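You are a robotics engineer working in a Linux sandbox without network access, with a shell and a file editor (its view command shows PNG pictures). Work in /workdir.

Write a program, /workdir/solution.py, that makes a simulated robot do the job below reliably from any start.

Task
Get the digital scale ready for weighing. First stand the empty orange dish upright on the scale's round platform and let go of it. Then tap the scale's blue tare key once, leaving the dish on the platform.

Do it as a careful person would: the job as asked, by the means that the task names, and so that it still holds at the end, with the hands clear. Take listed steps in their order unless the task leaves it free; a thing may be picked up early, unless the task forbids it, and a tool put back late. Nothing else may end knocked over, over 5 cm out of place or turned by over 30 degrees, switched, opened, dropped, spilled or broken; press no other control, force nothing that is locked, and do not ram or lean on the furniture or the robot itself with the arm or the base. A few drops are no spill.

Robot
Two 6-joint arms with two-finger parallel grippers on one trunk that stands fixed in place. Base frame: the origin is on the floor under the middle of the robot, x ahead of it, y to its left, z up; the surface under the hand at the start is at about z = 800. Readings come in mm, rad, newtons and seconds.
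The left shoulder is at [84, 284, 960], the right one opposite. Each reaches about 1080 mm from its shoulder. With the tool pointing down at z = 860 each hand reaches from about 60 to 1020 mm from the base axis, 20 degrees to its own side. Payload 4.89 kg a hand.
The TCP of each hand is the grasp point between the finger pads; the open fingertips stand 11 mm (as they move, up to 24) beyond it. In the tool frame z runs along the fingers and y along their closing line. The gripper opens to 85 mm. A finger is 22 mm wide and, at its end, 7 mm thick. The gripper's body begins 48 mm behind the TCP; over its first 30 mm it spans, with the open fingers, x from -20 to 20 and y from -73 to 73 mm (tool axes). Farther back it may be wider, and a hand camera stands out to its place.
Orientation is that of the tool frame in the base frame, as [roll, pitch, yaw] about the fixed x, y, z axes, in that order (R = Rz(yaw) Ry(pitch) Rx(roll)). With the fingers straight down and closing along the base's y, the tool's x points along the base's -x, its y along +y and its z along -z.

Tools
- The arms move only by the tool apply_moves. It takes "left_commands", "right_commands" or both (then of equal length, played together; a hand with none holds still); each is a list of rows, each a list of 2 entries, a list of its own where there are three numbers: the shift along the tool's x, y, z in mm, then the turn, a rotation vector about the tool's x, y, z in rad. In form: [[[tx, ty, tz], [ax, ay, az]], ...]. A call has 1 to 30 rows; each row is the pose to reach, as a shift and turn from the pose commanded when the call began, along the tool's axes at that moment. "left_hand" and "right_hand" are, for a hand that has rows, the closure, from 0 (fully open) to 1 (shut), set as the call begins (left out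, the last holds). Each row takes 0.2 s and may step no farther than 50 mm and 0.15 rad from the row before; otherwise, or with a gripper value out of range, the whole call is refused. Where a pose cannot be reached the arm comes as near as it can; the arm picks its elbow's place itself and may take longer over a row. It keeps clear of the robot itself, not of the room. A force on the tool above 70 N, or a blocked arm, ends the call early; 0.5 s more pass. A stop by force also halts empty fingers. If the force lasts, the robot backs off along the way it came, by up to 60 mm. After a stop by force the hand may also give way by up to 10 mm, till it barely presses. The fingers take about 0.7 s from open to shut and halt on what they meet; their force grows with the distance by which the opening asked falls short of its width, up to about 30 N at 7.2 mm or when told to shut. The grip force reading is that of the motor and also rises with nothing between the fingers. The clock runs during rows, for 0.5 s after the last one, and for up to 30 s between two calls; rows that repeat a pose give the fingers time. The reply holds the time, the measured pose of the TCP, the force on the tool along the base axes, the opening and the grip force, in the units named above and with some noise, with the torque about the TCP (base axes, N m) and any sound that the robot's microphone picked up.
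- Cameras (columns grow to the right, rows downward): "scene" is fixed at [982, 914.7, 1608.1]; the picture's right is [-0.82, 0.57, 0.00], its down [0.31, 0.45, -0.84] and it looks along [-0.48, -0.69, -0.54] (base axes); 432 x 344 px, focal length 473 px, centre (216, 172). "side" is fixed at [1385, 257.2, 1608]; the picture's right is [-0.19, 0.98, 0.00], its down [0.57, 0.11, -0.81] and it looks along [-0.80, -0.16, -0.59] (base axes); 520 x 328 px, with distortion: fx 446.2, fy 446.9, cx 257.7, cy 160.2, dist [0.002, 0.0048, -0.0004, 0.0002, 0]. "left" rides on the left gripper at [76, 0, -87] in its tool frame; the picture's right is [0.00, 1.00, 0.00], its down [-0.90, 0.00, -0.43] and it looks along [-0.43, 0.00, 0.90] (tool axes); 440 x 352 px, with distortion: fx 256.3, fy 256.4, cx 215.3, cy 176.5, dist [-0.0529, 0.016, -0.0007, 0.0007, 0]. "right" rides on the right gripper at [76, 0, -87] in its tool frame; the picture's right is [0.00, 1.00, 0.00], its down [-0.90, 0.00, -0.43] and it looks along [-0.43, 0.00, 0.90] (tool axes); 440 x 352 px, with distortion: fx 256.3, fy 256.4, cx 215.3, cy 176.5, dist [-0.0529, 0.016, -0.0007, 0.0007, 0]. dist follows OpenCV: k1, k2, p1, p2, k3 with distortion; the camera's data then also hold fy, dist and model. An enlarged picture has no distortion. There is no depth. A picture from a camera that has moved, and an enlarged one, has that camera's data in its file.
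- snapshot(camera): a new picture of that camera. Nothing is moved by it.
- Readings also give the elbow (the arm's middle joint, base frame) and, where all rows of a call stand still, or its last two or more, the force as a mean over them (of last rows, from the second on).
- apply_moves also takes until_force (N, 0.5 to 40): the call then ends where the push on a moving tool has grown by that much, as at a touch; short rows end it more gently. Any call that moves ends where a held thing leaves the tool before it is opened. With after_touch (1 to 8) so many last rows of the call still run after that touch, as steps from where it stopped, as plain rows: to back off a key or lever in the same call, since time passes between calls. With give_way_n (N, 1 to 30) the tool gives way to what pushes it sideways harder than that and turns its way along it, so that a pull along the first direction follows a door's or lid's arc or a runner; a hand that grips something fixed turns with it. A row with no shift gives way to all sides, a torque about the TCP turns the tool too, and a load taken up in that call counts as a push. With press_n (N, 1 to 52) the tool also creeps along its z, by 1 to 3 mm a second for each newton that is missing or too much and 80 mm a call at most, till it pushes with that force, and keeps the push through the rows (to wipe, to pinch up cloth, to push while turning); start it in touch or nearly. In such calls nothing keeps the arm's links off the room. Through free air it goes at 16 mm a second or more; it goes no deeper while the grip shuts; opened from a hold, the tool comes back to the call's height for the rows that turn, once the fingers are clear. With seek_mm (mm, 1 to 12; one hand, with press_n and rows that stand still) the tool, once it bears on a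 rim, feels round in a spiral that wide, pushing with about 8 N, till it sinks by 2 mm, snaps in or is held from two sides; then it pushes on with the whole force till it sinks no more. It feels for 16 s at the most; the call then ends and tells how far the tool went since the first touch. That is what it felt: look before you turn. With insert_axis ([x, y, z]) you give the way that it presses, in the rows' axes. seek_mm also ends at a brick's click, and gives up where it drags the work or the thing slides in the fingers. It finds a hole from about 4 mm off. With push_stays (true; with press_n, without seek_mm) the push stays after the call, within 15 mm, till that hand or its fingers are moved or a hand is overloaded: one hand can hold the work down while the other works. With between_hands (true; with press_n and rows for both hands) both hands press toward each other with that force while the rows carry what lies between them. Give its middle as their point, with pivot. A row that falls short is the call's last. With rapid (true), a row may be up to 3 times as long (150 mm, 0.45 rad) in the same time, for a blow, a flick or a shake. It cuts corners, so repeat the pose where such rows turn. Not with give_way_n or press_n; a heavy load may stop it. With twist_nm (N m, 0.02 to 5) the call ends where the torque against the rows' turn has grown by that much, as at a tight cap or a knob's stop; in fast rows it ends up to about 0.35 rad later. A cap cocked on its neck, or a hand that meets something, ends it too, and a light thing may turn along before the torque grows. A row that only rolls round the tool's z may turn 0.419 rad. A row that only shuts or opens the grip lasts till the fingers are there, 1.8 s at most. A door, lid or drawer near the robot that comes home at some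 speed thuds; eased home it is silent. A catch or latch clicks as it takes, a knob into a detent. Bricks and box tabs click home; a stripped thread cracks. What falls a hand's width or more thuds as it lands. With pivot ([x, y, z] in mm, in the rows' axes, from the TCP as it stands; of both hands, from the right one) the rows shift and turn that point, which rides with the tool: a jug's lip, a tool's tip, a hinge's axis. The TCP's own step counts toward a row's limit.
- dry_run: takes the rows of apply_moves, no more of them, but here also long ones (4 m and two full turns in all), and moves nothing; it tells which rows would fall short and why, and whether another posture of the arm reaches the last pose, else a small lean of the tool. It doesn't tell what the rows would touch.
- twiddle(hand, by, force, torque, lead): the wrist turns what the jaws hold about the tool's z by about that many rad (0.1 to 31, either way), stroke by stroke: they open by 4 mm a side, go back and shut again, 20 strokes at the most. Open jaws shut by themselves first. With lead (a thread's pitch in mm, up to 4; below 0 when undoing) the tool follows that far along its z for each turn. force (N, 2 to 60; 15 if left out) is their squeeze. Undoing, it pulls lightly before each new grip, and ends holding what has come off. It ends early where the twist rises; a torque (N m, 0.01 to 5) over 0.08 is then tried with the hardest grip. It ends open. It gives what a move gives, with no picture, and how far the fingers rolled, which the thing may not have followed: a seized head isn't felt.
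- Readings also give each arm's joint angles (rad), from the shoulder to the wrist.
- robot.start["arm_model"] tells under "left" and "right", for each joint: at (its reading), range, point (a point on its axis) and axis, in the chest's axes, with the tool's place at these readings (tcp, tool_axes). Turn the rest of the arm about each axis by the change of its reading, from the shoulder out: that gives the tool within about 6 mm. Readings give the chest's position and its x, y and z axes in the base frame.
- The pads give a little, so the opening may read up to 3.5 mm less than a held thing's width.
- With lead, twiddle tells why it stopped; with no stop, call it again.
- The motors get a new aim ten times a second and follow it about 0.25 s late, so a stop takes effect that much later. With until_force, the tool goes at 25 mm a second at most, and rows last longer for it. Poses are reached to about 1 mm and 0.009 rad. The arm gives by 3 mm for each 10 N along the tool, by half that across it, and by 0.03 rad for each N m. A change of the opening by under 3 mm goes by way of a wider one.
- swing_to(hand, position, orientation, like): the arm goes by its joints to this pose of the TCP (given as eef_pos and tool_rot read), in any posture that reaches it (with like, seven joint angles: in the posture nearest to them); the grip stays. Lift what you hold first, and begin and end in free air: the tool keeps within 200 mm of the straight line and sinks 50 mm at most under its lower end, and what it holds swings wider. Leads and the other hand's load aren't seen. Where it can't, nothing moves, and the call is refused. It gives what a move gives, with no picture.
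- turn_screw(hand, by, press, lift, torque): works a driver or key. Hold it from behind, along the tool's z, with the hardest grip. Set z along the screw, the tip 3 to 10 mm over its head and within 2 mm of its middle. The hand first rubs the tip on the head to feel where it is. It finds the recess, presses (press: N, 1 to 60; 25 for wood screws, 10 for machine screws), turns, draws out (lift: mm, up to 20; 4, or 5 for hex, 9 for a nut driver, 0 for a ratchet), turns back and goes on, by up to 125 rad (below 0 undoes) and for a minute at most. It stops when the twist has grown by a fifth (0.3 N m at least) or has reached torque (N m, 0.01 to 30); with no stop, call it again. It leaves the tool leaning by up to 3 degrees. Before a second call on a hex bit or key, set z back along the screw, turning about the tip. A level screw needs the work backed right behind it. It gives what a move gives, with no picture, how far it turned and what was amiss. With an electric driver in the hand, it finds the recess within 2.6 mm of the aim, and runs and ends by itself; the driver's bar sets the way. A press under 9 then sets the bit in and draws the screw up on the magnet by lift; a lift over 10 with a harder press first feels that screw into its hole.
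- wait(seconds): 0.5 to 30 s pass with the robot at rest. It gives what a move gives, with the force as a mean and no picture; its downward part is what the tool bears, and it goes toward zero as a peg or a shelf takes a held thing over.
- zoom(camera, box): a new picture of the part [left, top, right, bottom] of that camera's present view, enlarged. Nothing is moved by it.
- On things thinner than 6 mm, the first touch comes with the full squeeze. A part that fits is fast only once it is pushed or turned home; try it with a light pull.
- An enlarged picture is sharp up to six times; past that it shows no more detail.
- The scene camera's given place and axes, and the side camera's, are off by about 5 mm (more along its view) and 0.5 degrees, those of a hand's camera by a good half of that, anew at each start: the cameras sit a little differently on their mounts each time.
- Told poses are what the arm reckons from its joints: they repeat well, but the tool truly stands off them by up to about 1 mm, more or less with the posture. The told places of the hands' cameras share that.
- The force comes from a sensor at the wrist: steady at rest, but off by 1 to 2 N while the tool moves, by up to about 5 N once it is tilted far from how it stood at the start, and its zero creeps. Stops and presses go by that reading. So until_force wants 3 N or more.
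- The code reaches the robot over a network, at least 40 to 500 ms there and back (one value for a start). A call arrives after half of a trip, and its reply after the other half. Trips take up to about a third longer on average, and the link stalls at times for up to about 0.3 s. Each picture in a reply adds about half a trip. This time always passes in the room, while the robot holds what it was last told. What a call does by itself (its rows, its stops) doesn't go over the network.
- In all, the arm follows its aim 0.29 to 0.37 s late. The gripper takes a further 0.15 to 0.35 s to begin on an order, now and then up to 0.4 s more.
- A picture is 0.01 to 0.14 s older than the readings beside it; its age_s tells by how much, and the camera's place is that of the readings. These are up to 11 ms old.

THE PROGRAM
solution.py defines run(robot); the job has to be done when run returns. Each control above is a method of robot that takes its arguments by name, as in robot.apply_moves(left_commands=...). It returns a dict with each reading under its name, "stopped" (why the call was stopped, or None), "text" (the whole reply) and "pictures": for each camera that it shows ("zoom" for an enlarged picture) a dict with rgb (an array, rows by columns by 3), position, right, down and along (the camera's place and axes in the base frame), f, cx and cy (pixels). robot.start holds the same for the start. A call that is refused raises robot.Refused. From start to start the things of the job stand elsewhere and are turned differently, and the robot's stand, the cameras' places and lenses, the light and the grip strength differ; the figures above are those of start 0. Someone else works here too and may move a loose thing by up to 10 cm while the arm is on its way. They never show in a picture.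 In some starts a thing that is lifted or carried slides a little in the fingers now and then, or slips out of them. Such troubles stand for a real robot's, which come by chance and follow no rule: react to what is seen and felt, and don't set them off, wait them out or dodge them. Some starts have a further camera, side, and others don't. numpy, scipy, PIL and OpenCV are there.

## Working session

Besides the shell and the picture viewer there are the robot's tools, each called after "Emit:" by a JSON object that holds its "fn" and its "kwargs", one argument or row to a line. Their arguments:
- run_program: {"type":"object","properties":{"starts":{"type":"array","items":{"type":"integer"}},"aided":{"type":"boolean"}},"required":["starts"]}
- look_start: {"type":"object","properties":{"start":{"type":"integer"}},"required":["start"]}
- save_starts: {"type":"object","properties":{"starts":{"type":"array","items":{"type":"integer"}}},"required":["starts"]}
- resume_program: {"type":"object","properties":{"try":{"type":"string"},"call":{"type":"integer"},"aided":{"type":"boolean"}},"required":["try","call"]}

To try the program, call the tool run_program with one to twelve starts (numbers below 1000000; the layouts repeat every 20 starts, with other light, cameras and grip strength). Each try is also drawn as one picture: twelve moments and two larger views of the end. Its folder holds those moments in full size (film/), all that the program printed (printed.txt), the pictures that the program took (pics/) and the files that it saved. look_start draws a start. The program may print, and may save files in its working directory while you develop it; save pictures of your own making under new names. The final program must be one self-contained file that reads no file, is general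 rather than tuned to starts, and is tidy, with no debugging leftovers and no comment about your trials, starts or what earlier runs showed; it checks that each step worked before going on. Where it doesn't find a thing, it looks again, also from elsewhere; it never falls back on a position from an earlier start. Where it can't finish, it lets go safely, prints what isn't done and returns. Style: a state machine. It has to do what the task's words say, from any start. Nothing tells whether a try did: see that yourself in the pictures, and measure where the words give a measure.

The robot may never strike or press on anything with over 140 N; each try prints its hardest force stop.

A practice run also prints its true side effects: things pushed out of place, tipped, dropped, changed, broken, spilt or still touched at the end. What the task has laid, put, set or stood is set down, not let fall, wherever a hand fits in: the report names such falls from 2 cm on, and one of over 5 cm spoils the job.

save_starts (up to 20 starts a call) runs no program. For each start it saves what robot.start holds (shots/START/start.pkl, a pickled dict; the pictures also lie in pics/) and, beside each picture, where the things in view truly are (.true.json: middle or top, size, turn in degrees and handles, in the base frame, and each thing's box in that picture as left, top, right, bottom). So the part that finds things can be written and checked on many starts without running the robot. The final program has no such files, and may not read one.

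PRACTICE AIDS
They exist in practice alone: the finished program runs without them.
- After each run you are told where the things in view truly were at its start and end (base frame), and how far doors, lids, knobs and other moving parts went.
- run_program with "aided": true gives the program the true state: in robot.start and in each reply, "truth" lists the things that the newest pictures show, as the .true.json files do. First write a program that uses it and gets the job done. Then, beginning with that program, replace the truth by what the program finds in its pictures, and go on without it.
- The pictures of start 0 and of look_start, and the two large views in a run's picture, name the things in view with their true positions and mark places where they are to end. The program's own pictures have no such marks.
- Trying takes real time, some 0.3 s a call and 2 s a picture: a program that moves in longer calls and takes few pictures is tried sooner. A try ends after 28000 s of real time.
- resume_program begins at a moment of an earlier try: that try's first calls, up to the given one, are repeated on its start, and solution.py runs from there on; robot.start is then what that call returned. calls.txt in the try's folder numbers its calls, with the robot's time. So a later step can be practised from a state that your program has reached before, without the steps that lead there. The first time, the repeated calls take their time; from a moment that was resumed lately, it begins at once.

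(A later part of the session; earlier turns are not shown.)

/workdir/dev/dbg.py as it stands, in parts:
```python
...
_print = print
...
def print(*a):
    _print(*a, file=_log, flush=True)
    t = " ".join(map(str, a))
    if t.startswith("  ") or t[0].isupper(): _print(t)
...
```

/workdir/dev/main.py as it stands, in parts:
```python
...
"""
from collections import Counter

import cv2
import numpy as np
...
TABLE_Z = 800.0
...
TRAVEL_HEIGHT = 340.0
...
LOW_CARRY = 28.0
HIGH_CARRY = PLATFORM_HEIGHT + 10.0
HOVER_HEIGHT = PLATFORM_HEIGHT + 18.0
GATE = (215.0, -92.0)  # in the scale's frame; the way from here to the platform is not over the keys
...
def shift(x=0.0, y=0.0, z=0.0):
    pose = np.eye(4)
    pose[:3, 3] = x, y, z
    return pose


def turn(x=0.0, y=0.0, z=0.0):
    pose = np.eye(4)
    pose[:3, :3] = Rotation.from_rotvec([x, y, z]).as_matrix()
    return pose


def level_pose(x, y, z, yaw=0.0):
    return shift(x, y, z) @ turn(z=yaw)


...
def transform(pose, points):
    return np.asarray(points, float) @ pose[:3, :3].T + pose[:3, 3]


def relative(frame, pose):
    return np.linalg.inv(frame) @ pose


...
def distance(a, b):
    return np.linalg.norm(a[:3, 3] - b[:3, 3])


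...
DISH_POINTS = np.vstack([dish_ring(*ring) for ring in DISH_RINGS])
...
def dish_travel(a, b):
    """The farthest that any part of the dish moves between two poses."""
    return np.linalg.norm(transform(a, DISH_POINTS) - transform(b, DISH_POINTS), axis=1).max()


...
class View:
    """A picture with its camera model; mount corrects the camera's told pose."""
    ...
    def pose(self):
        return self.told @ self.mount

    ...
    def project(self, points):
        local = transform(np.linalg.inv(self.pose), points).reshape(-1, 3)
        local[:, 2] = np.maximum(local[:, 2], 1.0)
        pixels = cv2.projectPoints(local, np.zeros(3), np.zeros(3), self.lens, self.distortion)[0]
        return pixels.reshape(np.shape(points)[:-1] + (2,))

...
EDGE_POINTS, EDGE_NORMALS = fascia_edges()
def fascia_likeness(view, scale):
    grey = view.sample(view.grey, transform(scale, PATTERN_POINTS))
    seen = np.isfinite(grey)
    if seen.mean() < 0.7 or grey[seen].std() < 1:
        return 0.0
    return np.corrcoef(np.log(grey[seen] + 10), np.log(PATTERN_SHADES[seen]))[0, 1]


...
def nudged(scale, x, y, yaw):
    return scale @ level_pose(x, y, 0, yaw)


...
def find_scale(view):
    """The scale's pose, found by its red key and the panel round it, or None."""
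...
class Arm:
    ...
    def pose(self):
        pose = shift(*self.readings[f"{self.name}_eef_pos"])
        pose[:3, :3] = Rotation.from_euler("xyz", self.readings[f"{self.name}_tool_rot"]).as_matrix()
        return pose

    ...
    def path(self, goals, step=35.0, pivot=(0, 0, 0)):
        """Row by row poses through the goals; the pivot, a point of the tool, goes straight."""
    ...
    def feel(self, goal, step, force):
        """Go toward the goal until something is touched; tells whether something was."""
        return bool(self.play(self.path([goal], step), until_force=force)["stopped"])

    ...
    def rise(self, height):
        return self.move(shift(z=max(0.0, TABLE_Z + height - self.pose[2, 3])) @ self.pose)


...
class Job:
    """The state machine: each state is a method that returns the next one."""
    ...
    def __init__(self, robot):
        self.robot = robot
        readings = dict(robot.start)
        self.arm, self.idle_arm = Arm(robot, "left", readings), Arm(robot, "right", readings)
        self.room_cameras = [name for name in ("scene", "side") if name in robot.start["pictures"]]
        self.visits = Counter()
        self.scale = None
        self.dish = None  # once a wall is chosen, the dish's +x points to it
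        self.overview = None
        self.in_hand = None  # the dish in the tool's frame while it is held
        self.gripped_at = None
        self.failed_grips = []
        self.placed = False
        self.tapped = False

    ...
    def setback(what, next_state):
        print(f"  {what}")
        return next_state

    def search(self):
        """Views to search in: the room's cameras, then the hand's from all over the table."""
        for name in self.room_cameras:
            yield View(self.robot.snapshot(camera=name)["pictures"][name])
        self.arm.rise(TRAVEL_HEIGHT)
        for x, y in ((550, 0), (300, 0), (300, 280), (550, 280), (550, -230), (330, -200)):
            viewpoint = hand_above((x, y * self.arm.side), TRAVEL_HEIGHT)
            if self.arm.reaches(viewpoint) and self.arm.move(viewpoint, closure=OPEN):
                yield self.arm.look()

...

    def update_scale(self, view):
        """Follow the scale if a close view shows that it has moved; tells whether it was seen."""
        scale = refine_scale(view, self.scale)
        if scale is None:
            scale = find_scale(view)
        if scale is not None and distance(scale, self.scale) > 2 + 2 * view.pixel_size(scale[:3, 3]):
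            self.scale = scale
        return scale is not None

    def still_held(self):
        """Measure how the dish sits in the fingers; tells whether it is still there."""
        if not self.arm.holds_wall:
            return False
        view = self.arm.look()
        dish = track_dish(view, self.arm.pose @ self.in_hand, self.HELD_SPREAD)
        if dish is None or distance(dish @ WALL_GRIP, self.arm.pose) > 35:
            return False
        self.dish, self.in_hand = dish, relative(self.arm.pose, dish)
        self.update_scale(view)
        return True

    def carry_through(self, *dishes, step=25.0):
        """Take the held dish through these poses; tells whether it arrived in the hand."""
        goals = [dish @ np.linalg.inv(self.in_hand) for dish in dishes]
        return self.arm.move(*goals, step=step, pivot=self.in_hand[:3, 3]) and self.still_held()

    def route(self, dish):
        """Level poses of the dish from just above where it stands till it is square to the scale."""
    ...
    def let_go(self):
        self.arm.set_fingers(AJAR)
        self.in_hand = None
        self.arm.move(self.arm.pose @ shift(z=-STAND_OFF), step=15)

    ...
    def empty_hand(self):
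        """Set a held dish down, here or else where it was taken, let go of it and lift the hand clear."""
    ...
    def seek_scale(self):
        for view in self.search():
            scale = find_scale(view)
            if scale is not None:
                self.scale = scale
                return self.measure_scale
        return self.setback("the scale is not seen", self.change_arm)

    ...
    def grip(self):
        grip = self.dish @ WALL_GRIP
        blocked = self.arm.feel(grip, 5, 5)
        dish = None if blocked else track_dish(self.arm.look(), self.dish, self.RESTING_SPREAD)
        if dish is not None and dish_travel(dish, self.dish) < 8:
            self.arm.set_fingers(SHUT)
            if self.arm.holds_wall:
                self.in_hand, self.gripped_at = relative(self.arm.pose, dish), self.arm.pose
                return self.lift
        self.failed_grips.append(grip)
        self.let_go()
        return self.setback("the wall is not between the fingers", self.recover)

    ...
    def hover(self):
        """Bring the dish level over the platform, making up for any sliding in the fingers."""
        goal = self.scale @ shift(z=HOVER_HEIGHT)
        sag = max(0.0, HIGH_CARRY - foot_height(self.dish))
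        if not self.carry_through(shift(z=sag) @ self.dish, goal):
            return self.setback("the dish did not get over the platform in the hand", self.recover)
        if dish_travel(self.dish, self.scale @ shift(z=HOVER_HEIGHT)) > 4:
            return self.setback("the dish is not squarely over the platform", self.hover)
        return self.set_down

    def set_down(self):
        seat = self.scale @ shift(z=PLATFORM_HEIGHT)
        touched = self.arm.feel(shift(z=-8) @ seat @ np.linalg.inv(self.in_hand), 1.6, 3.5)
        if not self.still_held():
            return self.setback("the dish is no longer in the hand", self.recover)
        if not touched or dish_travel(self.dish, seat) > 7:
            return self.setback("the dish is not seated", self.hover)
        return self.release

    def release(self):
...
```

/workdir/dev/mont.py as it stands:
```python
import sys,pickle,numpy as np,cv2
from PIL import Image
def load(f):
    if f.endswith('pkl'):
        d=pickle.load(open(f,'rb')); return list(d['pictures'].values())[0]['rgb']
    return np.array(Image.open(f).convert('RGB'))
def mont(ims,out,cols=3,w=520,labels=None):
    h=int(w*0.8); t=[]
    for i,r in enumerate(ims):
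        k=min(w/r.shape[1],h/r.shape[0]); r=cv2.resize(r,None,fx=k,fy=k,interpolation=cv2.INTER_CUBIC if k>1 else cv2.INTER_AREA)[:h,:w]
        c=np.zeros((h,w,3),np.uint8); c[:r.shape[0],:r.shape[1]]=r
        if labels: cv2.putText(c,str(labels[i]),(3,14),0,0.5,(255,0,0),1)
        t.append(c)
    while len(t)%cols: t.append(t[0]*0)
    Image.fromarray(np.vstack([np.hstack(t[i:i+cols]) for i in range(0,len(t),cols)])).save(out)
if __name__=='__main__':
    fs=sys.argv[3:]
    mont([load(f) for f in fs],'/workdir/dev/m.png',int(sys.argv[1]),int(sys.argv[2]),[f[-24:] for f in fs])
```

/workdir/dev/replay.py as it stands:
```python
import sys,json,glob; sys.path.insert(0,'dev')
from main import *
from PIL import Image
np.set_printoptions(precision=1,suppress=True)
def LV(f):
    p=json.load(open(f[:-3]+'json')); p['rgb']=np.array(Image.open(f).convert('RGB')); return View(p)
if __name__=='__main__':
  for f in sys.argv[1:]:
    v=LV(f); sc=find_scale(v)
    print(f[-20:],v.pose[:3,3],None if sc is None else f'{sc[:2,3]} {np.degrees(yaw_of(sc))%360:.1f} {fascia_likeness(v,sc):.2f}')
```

```bash
cd /workdir && python - <<'E'
import sys; sys.path.insert(0,'/workdir/dev')
import os,re; os.chdir('/workdir')
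from replay import *
out=[]
for d in sorted(glob.glob('runs/01[23]_*')):
    L=[l.strip() for l in open(d+'/log.txt')]
    i=L.index('hover'); cal=[l for l in L if l.startswith('calib')][0]
    print(d, L[i-1][:60], '| cal', cal[15:50])
    n=sum(l.startswith('TRUE') for l in L[:i])
    tcp=[l for l in L[:i] if 'rows ->' in l][-1]; p=np.array(eval(re.search(r'-> (\[.*?\])',tcp).group(1)))
    for f in sorted(glob.glob(d+'/pics/*_left.png')+glob.glob(d+'/pics/*_right.png')):
        v=LV(f)
        if abs(np.linalg.norm(v.pose[:3,3]-p)-115.5)<0.7 and abs(v.pose[2,3]-p[2]-76)<4: out.append(f); break
os.system('python dev/mont.py 3 420 '+' '.join(out[-6:]))
E
grep -v "refine_scale\|find_scale\|joints\|dry:" runs/013_start16/log.txt | sed 's/^       //' | cut -c1-130 | awk '/^choose_wall/{g=1} g{print} g&&/^recover/{exit}'
```

```text
runs/012_start0 find_scale None | cal  [664.   -6.9 800. ] yaw 177.7 tilt
runs/012_start1 find_scale None | cal  [665.9 -55.9 800. ] yaw 177.8 tilt
runs/012_start11 find_scale None | cal  [663.6  -8.1 800. ] yaw 178.0 tilt
runs/012_start17 find_scale None | cal  [ 664.2 -106.3  800. ] yaw 178.0 t
runs/012_start4 find_scale None | cal  [666.8  -7.7 800. ] yaw 178.0 tilt
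runs/012_start8 find_scale None | cal  [ 664.1 -108.6  800. ] yaw 177.7 t
runs/013_start13 find_scale None | cal  [714.7 -57.6 800. ] yaw 177.6 tilt
runs/013_start16 find_scale None | cal  [664.2  -6.7 800. ] yaw 177.7 tilt
runs/013_start6 find_scale None | cal  [663.9  -6.8 800. ] yaw 177.9 tilt
runs/013_start9 find_scale None | cal  [ 714.2 -108.2  800. ] yaw 178.0 t
choose_wall
wall -1 cost 5.20 clutter 0.01
wall 89 cost 3.58 clutter 0.00
wall 179 cost 2.04 clutter 0.00
wall -91 cost 6.72 clutter 0.00
approach
t=23.4 left 20 rows -> [320.8, 130.5, 887.5] F[1.4, 0.6, -0.1] w31.3 g0.0  
TRUE dish [424.0, 128.0, 818.0] 89.0 0 [800.0, 836.0]
track_dish [422.4 128.6 798.9] yaw 178.8 tilt 0.3
grip
t=26.6 left 12 rows -> [347.6, 130.0, 835.5] F[1.1, 0.3, 0.1] w31.3 g0.1  
TRUE dish [465.0, 76.0, 818.0] 95.0 0 [800.0, 836.0]
track_dish None
t=28.3 left 5 rows -> [347.5, 130.0, 835.4] F[1.0, 0.5, 0.0] w31.3 g0.2  
t=30.0 left 5 rows -> [320.0, 130.3, 886.5] F[1.3, -0.1, -0.9] w31.3 g0.0  
  the wall is not between the fingers
recover
```

View /workdir/dev/m.png

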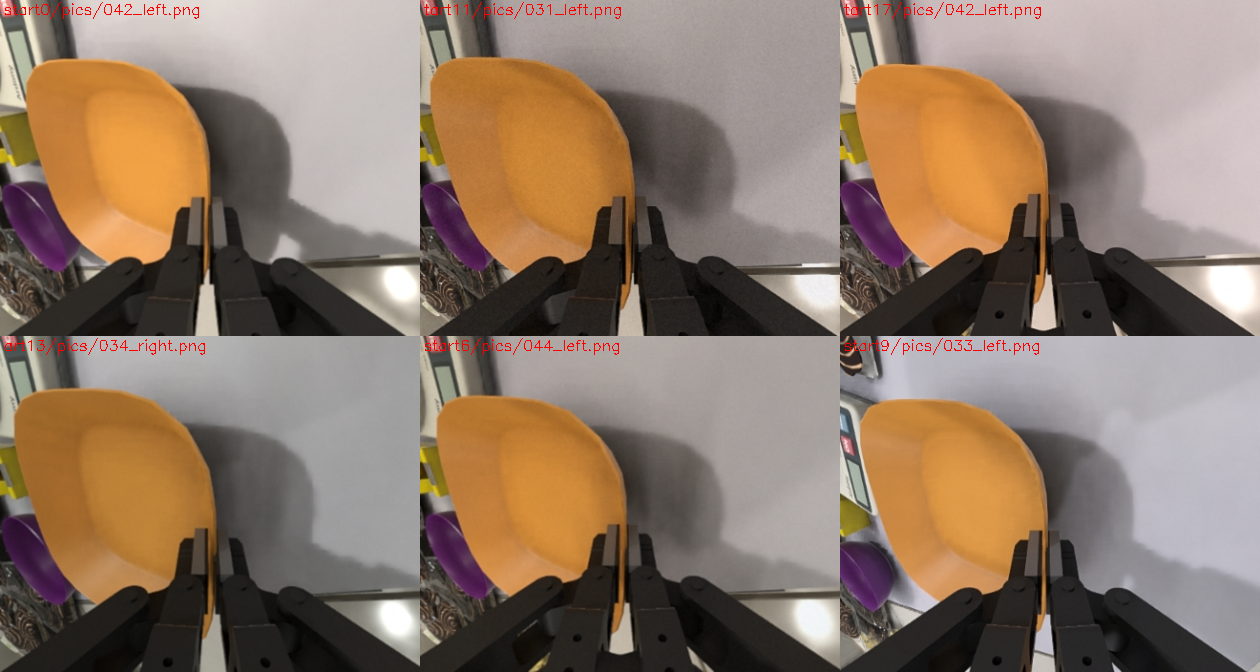

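```bash
cd /workdir && python - <<'E'
import sys; sys.path.insert(0,'/workdir/dev')
import os,re; os.chdir('/workdir')
from replay import *
v=LV('runs/013_start6/pics/044_left.png')
sc=level_pose(663.9,-6.8,800,np.radians(177.9))
d0=sc@shift(*GATE,LOW_CARRY); cam=relative(d0,v.told)
print([round(json.load(open(f))['f']) for f in glob.glob('shots/*/pics/000_left.json')])
for a in (0,10,20,25,30,40):
    d=d0@turn(z=np.radians(a)); v.told=d@cam
    px=v.project(transform(sc,EDGE_POINTS)); hull=cv2.convexHull(v.project(transform(d,DISH_POINTS)).astype(np.float32))
    print(a,px.min(0),px.max(0),'hidden',np.mean([cv2.pointPolygonTest(hull,tuple(p),True)>-3 for p in px]).round(2))
for d in sorted(glob.glob('runs/0[01][8923]_*/log.txt')):
    L=[l.strip() for l in open(d)]
    if 'set_down' in L: i=L.index('set_down'); print(d[5:16], L[i-1][:45],'|',[l for l in L if l.startswith('calib')][0][15:48] if any(l.startswith('calib') for l in L) else '')
E
```

```text
[256, 256, 256, 256, 256, 256, 256, 256, 256, 256, 256, 256, 256, 256, 256, 256, 256, 256, 256, 256]
0 [-17.8 -73.2] [ 49.2 110.9] hidden 0.3
10 [ -11.1 -122.9] [50.2 89.3] hidden 0.18
20 [   3.3 -187.8] [54.2 67.7] hidden 0.05
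25 [  14.5 -224.8] [65.1 57.1] hidden 0.0
30 [  29.2 -264.9] [85.7 46.7] hidden 0.0
40 [  41.2 -353.3] [140.4  27.1] hidden 0.0
008_start10 refine_scale [ 665.3 -106.1  800. ] yaw 178.2 |  [ 665.2 -105.7  800. ] yaw 178.1
008_start13 refine_scale [712.8 -58.  800. ] yaw 177.9 ti |  [713.7 -57.9 800. ] yaw 177.9 ti
008_start14 refine_scale [663.9 -59.1 800. ] yaw 178.0 ti |  [664.6 -58.9 800. ] yaw 177.9 ti
008_start15 refine_scale [ 663.  -106.7  800. ] yaw 177.9 |  [ 663.5 -106.6  800. ] yaw 177.9
008_start5/ refine_scale [714.7  -7.7 800. ] yaw 178.1 ti |  [714.7  -7.6 800. ] yaw 178.1 ti
008_start7/ refine_scale [ 665.6 -108.   800. ] yaw 177.9 |  [ 665.6 -107.6  800. ] yaw 178.1
009_start11 refine_scale [663.1  -8.7 800. ] yaw 178.1 ti |  [663.7  -8.  800. ] yaw 178.1 ti
009_start12 refine_scale [664.6 -55.8 800. ] yaw 178.2 ti |  [665.2 -55.3 800. ] yaw 178.3 ti
009_start16 refine_scale [664.2  -6.8 800. ] yaw 177.6 ti |  [664.1  -6.7 800. ] yaw 177.6 ti
009_start17 refine_scale [ 664.1 -106.6  800. ] yaw 178.1 |  [ 664.2 -106.5  800. ] yaw 177.9
009_start19 refine_scale [ 663.4 -107.2  800. ] yaw 177.9 |  [ 664.  -107.8  800. ] yaw 177.8
009_start2/ refine_scale [664.6 -58.4 800. ] yaw 177.9 ti |  [665.  -58.5 800. ] yaw 177.8 ti
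009_start3/ refine_scale [ 715.1 -108.9  800. ] yaw 177.5 |  [ 716.2 -109.7  800. ] yaw 177.5
009_start8/ refine_scale [ 663.5 -108.6  800. ] yaw 177.7 |  [ 664.1 -108.6  800. ] yaw 177.7
009_start9/ refine_scale [ 714.  -108.1  800. ] yaw 177.9 |  [ 714.3 -108.3  800. ] yaw 178.0
012_start0/ refine_scale [663.3  -7.2 800. ] yaw 177.7 ti |  [664.   -6.9 800. ] yaw 177.7 ti
012_start1/ refine_scale [665.  -56.2 800. ] yaw 177.9 ti |  [665.9 -55.9 800. ] yaw 177.8 ti
012_start11 refine_scale [663.1  -8.6 800. ] yaw 178.1 ti |  [663.6  -8.1 800. ] yaw 178.0 ti
012_start17 refine_scale [ 663.9 -106.9  800. ] yaw 178.0 |  [ 664.2 -106.3  800. ] yaw 178.0
012_start4/ refine_scale [666.4  -7.3 800. ] yaw 178.0 ti |  [666.8  -7.7 800. ] yaw 178.0 ti
012_start8/ refine_scale [ 663.7 -108.7  800. ] yaw 177.7 |  [ 664.1 -108.6  800. ] yaw 177.7
013_start13 refine_scale [714.6 -57.3 800. ] yaw 177.7 ti |  [714.7 -57.6 800. ] yaw 177.6 ti
013_start16 refine_scale [663.8  -6.6 800. ] yaw 177.6 ti |  [664.2  -6.7 800. ] yaw 177.7 ti
013_start6/ refine_scale [663.8  -7.2 800. ] yaw 178.0 ti |  [663.9  -6.8 800. ] yaw 177.9 ti
013_start9/ find_scale None |  [ 714.2 -108.2  800. ] yaw 178.0
```

```bash
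cd /workdir && python - <<'E'
import sys; sys.path.insert(0,'/workdir/dev')
import os,re; os.chdir('/workdir')
from replay import *
v=LV('runs/013_start6/pics/044_left.png')
sc=level_pose(663.9,-6.8,800,np.radians(177.9))
d0=sc@shift(*GATE,LOW_CARRY); cam=relative(d0,v.told)
res=[]
for h in (28,46):
 for x in range(190,331,20):
  for y in range(-150,61,15):
   for a in range(-180,41,10):
    d=sc@shift(x,y,h)@turn(z=np.radians(a)); v.told=d@cam
    P=transform(sc,EDGE_POINTS[::3])
    if transform(np.linalg.inv(v.pose),P)[:,2].min()<20: continue
    px=v.project(P); hull=cv2.convexHull(v.project(transform(d,DISH_POINTS)).astype(np.float32))
    m=min(px[:,0].min(),px[:,1].min(),440-px[:,0].max(),(200+abs(px[:,1]-220)*0.6-px[:,1]).min(),352-px[:,1].max())
    if m>-15: m=min(m,min(-cv2.pointPolygonTest(hull,tuple(p),True) for p in px)); res.append((round(m,1),h,x,y,a))
res.sort(reverse=True); print(res[:8]); print([r for r in res if r[4]>-60][:8])
# room cameras
for s in range(20):
    print(s,[ (f[-9:-4], find_scale(LV(f)) is not None) for f in sorted(glob.glob(f'shots/{s}/pics/000_s*.png'))],end=' ')
E
```

```text
[(0.1, 46, 330, 45, 0), (np.float64(-4.1), 46, 330, 30, 0), (-4.1, 46, 330, 0, -10), (-4.9, 28, 270, 60, 20), (np.float64(-5.6), 28, 290, 30, 0), (np.float64(-6.1), 46, 310, 60, 20), (-6.1, 46, 310, 60, 10), (-6.1, 46, 310, 45, 10)]
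[(0.1, 46, 330, 45, 0), (np.float64(-4.1), 46, 330, 30, 0), (-4.1, 46, 330, 0, -10), (-4.9, 28, 270, 60, 20), (np.float64(-5.6), 28, 290, 30, 0), (np.float64(-6.1), 46, 310, 60, 20), (-6.1, 46, 310, 60, 10), (-6.1, 46, 310, 45, 10)]
0 [('scene', True), ('_side', True)] 1 [('scene', True), ('_side', True)] 2 [('scene', True), ('_side', True)] 3 [('scene', True), ('_side', True)] 4 [('scene', True), ('_side', True)] 5 [('scene', True), ('_side', True)] 6 [('scene', True), ('_side', True)] 7 [('scene', True), ('_side', True)] 8 [('scene', True), ('_side', True)] 9 [('scene', True), ('_side', True)] 10 [('scene', True), ('_side', True)] 11 [('scene', True), ('_side', True)] 12 [('scene', True), ('_side', True)] 13 [('scene', True), ('_side', True)] 14 [('scene', True), ('_side', True)] 15 [('scene', True), ('_side', True)] 16 [('scene', True), ('_side', True)] 17 [('scene', True), ('_side', True)] 18 [('scene', True), ('_side', True)] 19 [('scene', True), ('_side', True)] 
```

```bash
cd /workdir && python - <<'E'
s=open('dev/main.py').read()
def rep(a,b):
    global s
    assert s.count(a)==1,(s.count(a),a)
    s=s.replace(a,b)
rep('''        self.scale = None
''','''        self.scale = None
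        self.scale_from_room = {}  # by camera
        self.scale_in_view = False  # in the last picture of the held dish
''')
rep('''    def search(self):
        """Views to search in: the room's cameras, then the hand's from all over the table."""
        for name in self.room_cameras:
            yield View(self.robot.snapshot(camera=name)["pictures"][name])
        self.arm.rise(TRAVEL_HEIGHT)
''','''    def room_views(self):
        for name in self.room_cameras:
            yield View(self.robot.snapshot(camera=name)["pictures"][name])

    def sweep(self):
        """The hand camera's views from all over the table."""
        self.arm.rise(TRAVEL_HEIGHT)
''')
rep('''    def update_scale(self, view):''','''    def sight_scale(self):
        """Where each room camera that sees the scale puts it."""
        found = zip(self.room_cameras, map(find_scale, self.room_views()))
        return {name: scale for name, scale in found if scale is not None}

    def scale_was_moved(self):
        moves = [distance(scale, self.scale_from_room[name])
                 for name, scale in self.sight_scale().items() if name in self.scale_from_room]
        return min(moves, default=0.0) > 15

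    def update_scale(self, view):''')
rep('''        self.update_scale(view)
        return True
''','''        self.scale_in_view = self.update_scale(view) or fascia_likeness(view, self.scale) > 0.5
        return True
''')
rep('''        for view in self.search():
            scale = find_scale(view)
            if scale is not None:''','''        self.scale_from_room = self.sight_scale()
        for scale in chain(self.scale_from_room.values(), map(find_scale, self.sweep())):
            if scale is not None:''')
rep("        for view in self.search():\n","        for view in chain(self.room_views(), self.sweep()):\n")
rep("from collections import Counter\n","from collections import Counter\nfrom itertools import chain\n")
rep('''        blocked = self.arm.feel(grip, 5, 5)
''','''        blocked = self.arm.feel(grip, 5, 5)
        if self.scale_was_moved():
            self.let_go()
            self.arm.rise(TRAVEL_HEIGHT)
            return self.setback("the scale is not where it was", self.seek_scale)
''')
rep('''        if dish_travel(self.dish, self.scale @ shift(z=HOVER_HEIGHT)) > 4:''','''        if not self.scale_in_view:
            return self.setback("the scale is not seen under the hand", self.withdraw)
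        if dish_travel(self.dish, self.scale @ shift(z=HOVER_HEIGHT)) > 4:''')
rep('''            return self.setback("the dish is not seated", self.hover)
        return self.release
''','''            return self.setback("the dish is not seated", self.hover if self.visits["set_down"] % 3 else self.withdraw)
        return self.release

    def withdraw(self):
        """Take the dish back the way it came, and look for the scale anew."""
        way_back = self.route(self.gripped_at @ self.in_hand)[::-1]
        self.carry_through(*[shift(z=TABLE_Z + HIGH_CARRY - pose[2, 3]) @ pose for pose in way_back])
        self.empty_hand()
        return self.seek_scale
''')
open('dev/main.py','w').write(s)
E
cat > dev/fall.py <<'E'

_init = Job.__init__
def _init2(self, robot):
    _init(self, robot)
    self.k = int(abs(robot.start["left_eef_pos"][0]) * 10) % 6
    _print("VARIANT", self.k)
    if self.k == 4: self.arm, self.idle_arm = self.idle_arm, self.arm
Job.__init__ = _init2
_ap = Job.approach
def approach(self):
    if self.visits["approach"] == 1:
        if self.k == 2: self.scale = nudged(self.scale, 45, 70, 0.2)
        if self.k == 0: self.scale = nudged(self.scale, 12, -14, -0.1)
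        if self.k == 3:
            self.scale = nudged(self.scale, 45, 70, 0.2)
            self.scale_from_room = {n: nudged(s, 45, 70, 0.2) for n, s in self.scale_from_room.items()}
    return _ap(self)
Job.approach = approach
E
cat dev/main.py dev/dbg.py dev/fall.py > solution.py; python -m pyflakes dev/main.py; awk 'length>120' dev/main.py
```

```text
python3.13: No module named pyflakes
```

Emit:
{"fn": "run_program", "kwargs": {
  "starts": [9,16,13,0],
  "aided": true
}}

```text
start 9: the program ran to its end; ended at 121 s after 87 calls; force stops 0; side effects: none; picture: runs/014_start9/film.png
truly, at the start (base frame, mm): plastic dish middle [399.0, 27.0, 818.0], turned -134.0 degrees; scale platform top [715.0, -107.0, 836.0], turned -90.0 degrees; tare key middle [614.0, -145.0, 826.0], slid to -0.0 (shut 0.0, open 2.0); spiral cracker middle [671.0, -397.0, 878.0], turned -118.0 degrees; spiral cracker middle [701.0, -363.0, 890.0], turned 90.0 degrees; spiral cracker middle [684.0, -412.0, 900.0], turned -104.0 degrees; spiral cracker middle [698.0, -371.0, 884.0], turned -81.0 degrees; spiral cracker middle [718.0, -366.0, 891.0], turned -31.0 degrees; spiral cracker middle [611.0, -215.0, 816.0], turned -80.0 degrees; spiral cracker middle [702.0, -401.0, 886.0], turned -38.0 degrees; spiral cracker middle [633.0, -212.0, 823.0], turned 29.0 degrees; spiral cracker middle [691.0, -384.0, 861.0], turned -154.0 degrees; spiral cracker middle [703.0, -428.0, 906.0], turned -138.0 degrees; spiral cracker middle [678.0, -425.0, 870.0], turned -113.0 degrees; spiral cracker middle [658.0, -261.0, 816.0], turned -5.0 degrees; spiral cracker middle [662.0, -235.0, 821.0], turned -20.0 degrees
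truly, at the end (base frame, mm): plastic dish middle [718.0, -107.0, 854.0], turned -92.0 degrees; scale platform top [715.0, -107.0, 836.0], turned -90.0 degrees; tare key middle [614.0, -145.0, 826.0], slid to -0.0 (shut 0.0, open 2.0); round scale platform middle [715.0, -107.0, 831.0], turned -92.0 degrees; bucket lid middle [472.0, -622.0, 981.0], turned -90.0 degrees; power key middle [614.0, -122.0, 826.0], slid to -0.0 (shut 0.0, open 2.0); digital scale middle [685.0, -106.0, 814.0], turned -92.0 degrees; tape roll middle [738.0, -5.0, 833.0], turned to 0.0 degrees (shut 0.0, open 360.0); spiral cracker middle [686.0, -229.0, 827.0], turned 5.0 degrees; spiral cracker middle [633.0, -212.0, 823.0], turned 29.0 degrees; spiral cracker middle [662.0, -211.0, 816.0], turned 10.0 degrees; tape dispenser middle [723.0, -6.0, 822.0], turned -86.0 degrees; spiral cracker middle [705.0, -226.0, 821.0], turned -70.0 degrees; spiral cracker middle [726.0, -208.0, 816.0], turned 0.0 degrees; spiral cracker middle [662.0, -235.0, 821.0], turned -20.0 degrees; spiral cracker middle [611.0, -215.0, 816.0], turned -80.0 degrees
truly, parts that move: tare key slides from 0 (shut) to 2 (open) mm: -0 at the start, -0 to -0 on the way, -0 at the end; power key slides from 0 (shut) to 2 (open) mm: -0 at the start, -0 to -0 on the way, -0 at the end; tape roll turns from 0 (shut) to 360 (open) degrees: 0 at the start, 0 to 0 on the way, 0 at the end
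VARIANT 2
  the scale is not seen under the hand
   ! stopped in row 7 (left hand): the held thing left the tool; the commanded pose is now the measured one None
  the dish is not squarely over the platform
Done: the dish stands 1.9 mm from the platform's middle and the tare key was tapped.

start 16: the program ran to its end; ended at 63 s after 51 calls; force stops 0; side effects: none; picture: runs/014_start16/film.png
truly, at the start (base frame, mm): plastic dish middle [424.0, 128.0, 818.0], turned 89.0 degrees; scale platform top [665.0, -7.0, 836.0], turned -90.0 degrees; tare key middle [564.0, -45.0, 826.0], slid to -0.0 (shut 0.0, open 2.0); spiral cracker middle [653.0, -328.0, 906.0], turned -138.0 degrees; spiral cracker middle [634.0, -312.0, 900.0], turned -104.0 degrees; spiral cracker middle [651.0, -263.0, 890.0], turned 90.0 degrees; spiral cracker middle [668.0, -266.0, 891.0], turned -31.0 degrees; spiral cracker middle [648.0, -271.0, 884.0], turned -81.0 degrees; spiral cracker middle [667.0, -322.0, 896.0], turned 92.0 degrees; spiral cracker middle [718.0, -277.0, 905.0], turned -84.0 degrees; spiral cracker middle [652.0, -301.0, 886.0], turned -38.0 degrees; spiral cracker middle [692.0, -288.0, 891.0], turned 124.0 degrees; spiral cracker middle [690.0, -247.0, 888.0], turned 111.0 degrees; spiral cracker middle [692.0, -280.0, 885.0], turned -37.0 degrees; spiral cracker middle [666.0, -301.0, 880.0], turned -81.0 degrees; spiral cracker middle [672.0, -351.0, 903.0], turned -48.0 degrees
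truly, at the end (base frame, mm): plastic dish middle [665.0, -7.0, 854.0], turned 88.0 degrees; scale platform top [665.0, -7.0, 836.0], turned -90.0 degrees; tare key middle [564.0, -46.0, 826.0], slid to -0.0 (shut 0.0, open 2.0); bucket lid middle [422.0, -522.0, 981.0], turned -90.0 degrees; round scale platform middle [665.0, -7.0, 831.0], turned -92.0 degrees; power key middle [564.0, -23.0, 826.0], slid to -0.0 (shut 0.0, open 2.0); digital scale middle [635.0, -6.0, 814.0], turned -92.0 degrees; tape roll middle [688.0, 95.0, 833.0], turned to 0.0 degrees (shut 0.0, open 360.0); spiral cracker middle [583.0, -112.0, 823.0], turned 29.0 degrees; spiral cracker middle [636.0, -129.0, 827.0], turned 5.0 degrees; spiral cracker middle [612.0, -111.0, 816.0], turned 10.0 degrees; tape dispenser middle [673.0, 94.0, 822.0], turned -86.0 degrees; spiral cracker middle [655.0, -126.0, 821.0], turned -70.0 degrees; spiral cracker middle [676.0, -108.0, 816.0], turned 0.0 degrees; spiral cracker middle [612.0, -136.0, 821.0], turned -20.0 degrees; spiral cracker middle [561.0, -115.0, 816.0], turned -80.0 degrees
truly, parts that move: tare key slides from 0 (shut) to 2 (open) mm: -0 at the start, -0 to -0 on the way, -0 at the end; power key slides from 0 (shut) to 2 (open) mm: -0 at the start, -0 to -0 on the way, -0 at the end; tape roll turns from 0 (shut) to 360 (open) degrees: 0 at the start, 0 to 0 on the way, 0 at the end
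VARIANT 0
  the dish is not squarely over the platform
Done: the dish stands 0.0 mm from the platform's middle and the tare key was tapped.

start 13: the program ran to its end; ended at 91 s after 73 calls; force stops 0; side effects: none; picture: runs/014_start13/film.png
truly, at the start (base frame, mm): plastic dish middle [347.0, -122.0, 818.0], turned 86.0 degrees; scale platform top [715.0, -57.0, 836.0], turned -90.0 degrees; tare key middle [614.0, -96.0, 826.0], slid to -0.0 (shut 0.0, open 2.0); bucket lid middle [472.0, -572.0, 981.0], turned -90.0 degrees; spiral cracker middle [684.0, -362.0, 900.0], turned -104.0 degrees; label bowl middle [673.0, 143.0, 822.0], turned -90.0 degrees; spiral cracker middle [689.0, -399.0, 893.0], turned 24.0 degrees; snack label middle [666.0, 147.0, 809.0], turned -80.0 degrees; label backing middle [666.0, 147.0, 809.0], turned -80.0 degrees; label backing middle [665.0, 149.0, 808.0], turned -30.0 degrees; spiral cracker middle [703.0, -378.0, 906.0], turned -138.0 degrees; snack label middle [671.0, 135.0, 809.0], turned -65.0 degrees; label backing middle [671.0, 135.0, 808.0], turned -65.0 degrees; snack label middle [677.0, 141.0, 810.0], turned -112.0 degrees; label backing middle [677.0, 141.0, 810.0], turned -112.0 degrees; spiral cracker middle [671.0, -347.0, 878.0], turned -118.0 degrees
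truly, at the end (base frame, mm): plastic dish middle [716.0, -57.0, 854.0], turned 178.0 degrees; scale platform top [715.0, -57.0, 836.0], turned -90.0 degrees; tare key middle [614.0, -96.0, 826.0], slid to -0.0 (shut 0.0, open 2.0); bucket lid middle [472.0, -572.0, 981.0], turned -90.0 degrees; round scale platform middle [715.0, -57.0, 831.0], turned -92.0 degrees; power key middle [614.0, -73.0, 826.0], slid to -0.0 (shut 0.0, open 2.0); digital scale middle [685.0, -56.0, 814.0], turned -92.0 degrees; tape roll middle [738.0, 45.0, 833.0], turned to 0.0 degrees (shut 0.0, open 360.0); spiral cracker middle [633.0, -162.0, 823.0], turned 29.0 degrees; spiral cracker middle [686.0, -179.0, 827.0], turned 5.0 degrees; spiral cracker middle [662.0, -161.0, 816.0], turned 10.0 degrees; tape dispenser middle [723.0, 44.0, 822.0], turned -86.0 degrees; spiral cracker middle [705.0, -176.0, 821.0], turned -70.0 degrees; spiral cracker middle [726.0, -158.0, 816.0], turned 0.0 degrees; spiral cracker middle [662.0, -186.0, 821.0], turned -20.0 degrees; spiral cracker middle [611.0, -165.0, 816.0], turned -80.0 degrees
truly, parts that move: tare key slides from 0 (shut) to 2 (open) mm: -0 at the start, -0 to -0 on the way, -0 at the end; tape roll turns from 0 (shut) to 360 (open) degrees: 0 at the start, 0 to 0 on the way, 0 at the end; power key slides from 0 (shut) to 2 (open) mm: -0 at the start, -0 to -0 on the way, -0 at the end
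VARIANT 3
  the scale is not where it was
Done: the dish stands 0.3 mm from the platform's middle and the tare key was tapped.

start 0: the program ran to its end; ended at 95 s after 72 calls; force stops 0; side effects: none; picture: runs/014_start0/film.png
truly, at the start (base frame, mm): plastic dish middle [306.0, 318.0, 818.0], turned 94.0 degrees; scale platform top [665.0, -7.0, 836.0], turned -90.0 degrees; tare key middle [564.0, -45.0, 826.0], slid to -0.0 (shut 0.0, open 2.0); spiral cracker middle [651.0, -263.0, 890.0], turned 90.0 degrees; spiral cracker middle [668.0, -266.0, 891.0], turned -31.0 degrees; spiral cracker middle [648.0, -271.0, 884.0], turned -81.0 degrees; spiral cracker middle [690.0, -247.0, 888.0], turned 111.0 degrees; spiral cracker middle [634.0, -312.0, 900.0], turned -104.0 degrees; spiral cracker middle [718.0, -277.0, 905.0], turned -84.0 degrees; spiral cracker middle [653.0, -328.0, 906.0], turned -138.0 degrees; spiral cracker middle [652.0, -301.0, 886.0], turned -38.0 degrees; spiral cracker middle [621.0, -297.0, 878.0], turned -118.0 degrees; spiral cracker middle [692.0, -288.0, 891.0], turned 124.0 degrees; spiral cracker middle [692.0, -280.0, 885.0], turned -37.0 degrees; spiral cracker middle [680.0, -258.0, 869.0], turned 157.0 degrees; spiral cracker middle [735.0, -264.0, 903.0], turned -120.0 degrees
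truly, at the end (base frame, mm): plastic dish middle [665.0, -6.0, 854.0], turned 179.0 degrees; scale platform top [665.0, -7.0, 836.0], turned -90.0 degrees; tare key middle [564.0, -45.0, 826.0], slid to -0.0 (shut 0.0, open 2.0); bucket lid middle [422.0, -522.0, 981.0], turned -90.0 degrees; round scale platform middle [665.0, -7.0, 831.0], turned -92.0 degrees; power key middle [564.0, -23.0, 826.0], slid to -0.0 (shut 0.0, open 2.0); digital scale middle [635.0, -6.0, 814.0], turned -92.0 degrees; tape roll middle [688.0, 95.0, 833.0], turned to 0.0 degrees (shut 0.0, open 360.0); spiral cracker middle [583.0, -112.0, 823.0], turned 29.0 degrees; spiral cracker middle [636.0, -129.0, 827.0], turned 5.0 degrees; spiral cracker middle [612.0, -111.0, 816.0], turned 10.0 degrees; tape dispenser middle [673.0, 94.0, 822.0], turned -86.0 degrees; spiral cracker middle [655.0, -126.0, 821.0], turned -70.0 degrees; spiral cracker middle [676.0, -108.0, 816.0], turned 0.0 degrees; spiral cracker middle [612.0, -136.0, 821.0], turned -20.0 degrees; spiral cracker middle [561.0, -115.0, 816.0], turned -80.0 degrees
truly, parts that move: tare key slides from 0 (shut) to 2 (open) mm: -0 at the start, -0 to -0 on the way, -0 at the end; power key slides from 0 (shut) to 2 (open) mm: -0 at the start, -0 to -0 on the way, -0 at the end; tape roll turns from 0 (shut) to 360 (open) degrees: 0 at the start, 0 to 0 on the way, 0 at the end
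VARIANT 4
  no wall of the dish is in reach
Done: the dish stands 1.5 mm from the platform's middle and the tare key was tapped.
```

```bash
cd /workdir && python - <<'E'
import sys; sys.path.insert(0,'/workdir/dev')
import os,re; os.chdir('/workdir')
from replay import *
ds=[];none=0
for d in sorted(glob.glob('runs/0*')):
    for cam in ('scene','side'):
        sc=[find_scale(LV(f)) for f in sorted(glob.glob(f'{d}/pics/*_{cam}.png'))]
        none+=sum(s is None for s in sc); sc=[s for s in sc if s is not None]
        ds+=[distance(s,sc[0]) for s in sc[1:]]
print(len(ds),none,np.sort(ds)[-8:])
E
grep -v "refine_scale\|find_scale\|joints\|dry:" runs/014_start9/log.txt | sed 's/^       //' | cut -c1-130 | awk '/^withdraw/{g=1} g{print} g&&/^seek_scale/{g=0} /^hover/{n++; if(n==2)g=1} g&&/^aim/{exit}'
```

```text
92 1 [0.2 0.2 0.2 0.2 0.2 0.9 0.9 3.2]
withdraw
t=46.8 left 23 rows -> [362.4, 13.5, 881.9] F[0.8, -1.1, 0.2] w2.7 g25.8  
t=48.4 left 4 rows -> [345.7, 77.3, 881.9] F[0.7, -1.2, 0.1] w2.7 g25.9  
TRUE dish [401.0, 25.0, 860.0] -134.0 0 [842.0, 879.0]
track_dish [401.2  24.3 841. ] yaw 136.2 tilt 0.0
t=50.7 left 29 rows -> [346.0, 77.1, 873.3] F[0.8, -0.6, 0.6] w0.0 g25.1 stopped in row 7 (left hand): the held thing left the too
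t=52.8 left 5 rows -> [346.0, 77.1, 873.3] F[0.9, -0.9, 0.4] w32.0 g0.0  
t=54.6 left 5 rows -> [326.0, 96.3, 924.3] F[1.1, -0.8, 0.0] w32.0 g0.0  
t=56.2 left 4 rows -> [325.7, 96.5, 1000.3] F[0.7, -0.9, 0.1] w32.0 g0.1  
seek_scale
t=92.2 left 12 rows -> [639.1, -106.0, 892.0] F[1.7, -1.2, -0.5] w2.7 g25.8  
TRUE dish [718.0, -107.0, 866.0] -92.0 1 [846.0, 885.0]
track_dish [ 717.4 -107.9  845.7] yaw 177.3 tilt 0.3
  the dish is not squarely over the platform
hover
t=93.8 left 3 rows -> [635.3, -107.6, 899.5] F[1.4, -1.8, -0.2] w2.7 g25.4  
TRUE dish [714.0, -107.0, 874.0] -92.0 0 [855.0, 893.0]
track_dish [ 713.8 -108.5  854.1] yaw 177.8 tilt 0.3
set_down
t=97.5 left 17 rows -> [635.6, -108.0, 884.9] F[1.2, -1.6, 0.5] w2.7 g25.9 stopped in row 13 (left hand): the force on the tool ch
TRUE dish [717.0, -108.0, 855.0] -92.0 1 [835.0, 874.0]
track_dish [ 717.9 -109.1  834.4] yaw 177.9 tilt 0.9
release
t=100.1 left 5 rows -> [636.0, -107.0, 885.0] F[1.2, -1.6, 0.2] w32.0 g0.0  
t=101.9 left 5 rows -> [607.7, -107.8, 935.4] F[1.9, -1.0, 0.0] w32.0 g0.0  
t=103.2 left 3 rows -> [608.2, -107.9, 1000.2] F[1.6, -1.6, -0.2] w32.0 g0.1  
seek_dish
t=107.6 left 17 rows -> [678.0, -108.7, 1069.4] F[-0.4, 0.1, 0.1] w84.7 g0.1  
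TRUE dish [718.0, -107.0, 854.0] -92.0 0 [836.0, 872.0]
find_dish [ 715.8 -108.3  836. ] yaw -2.0 tilt 0.0
judge_dish
aim_at_key
```

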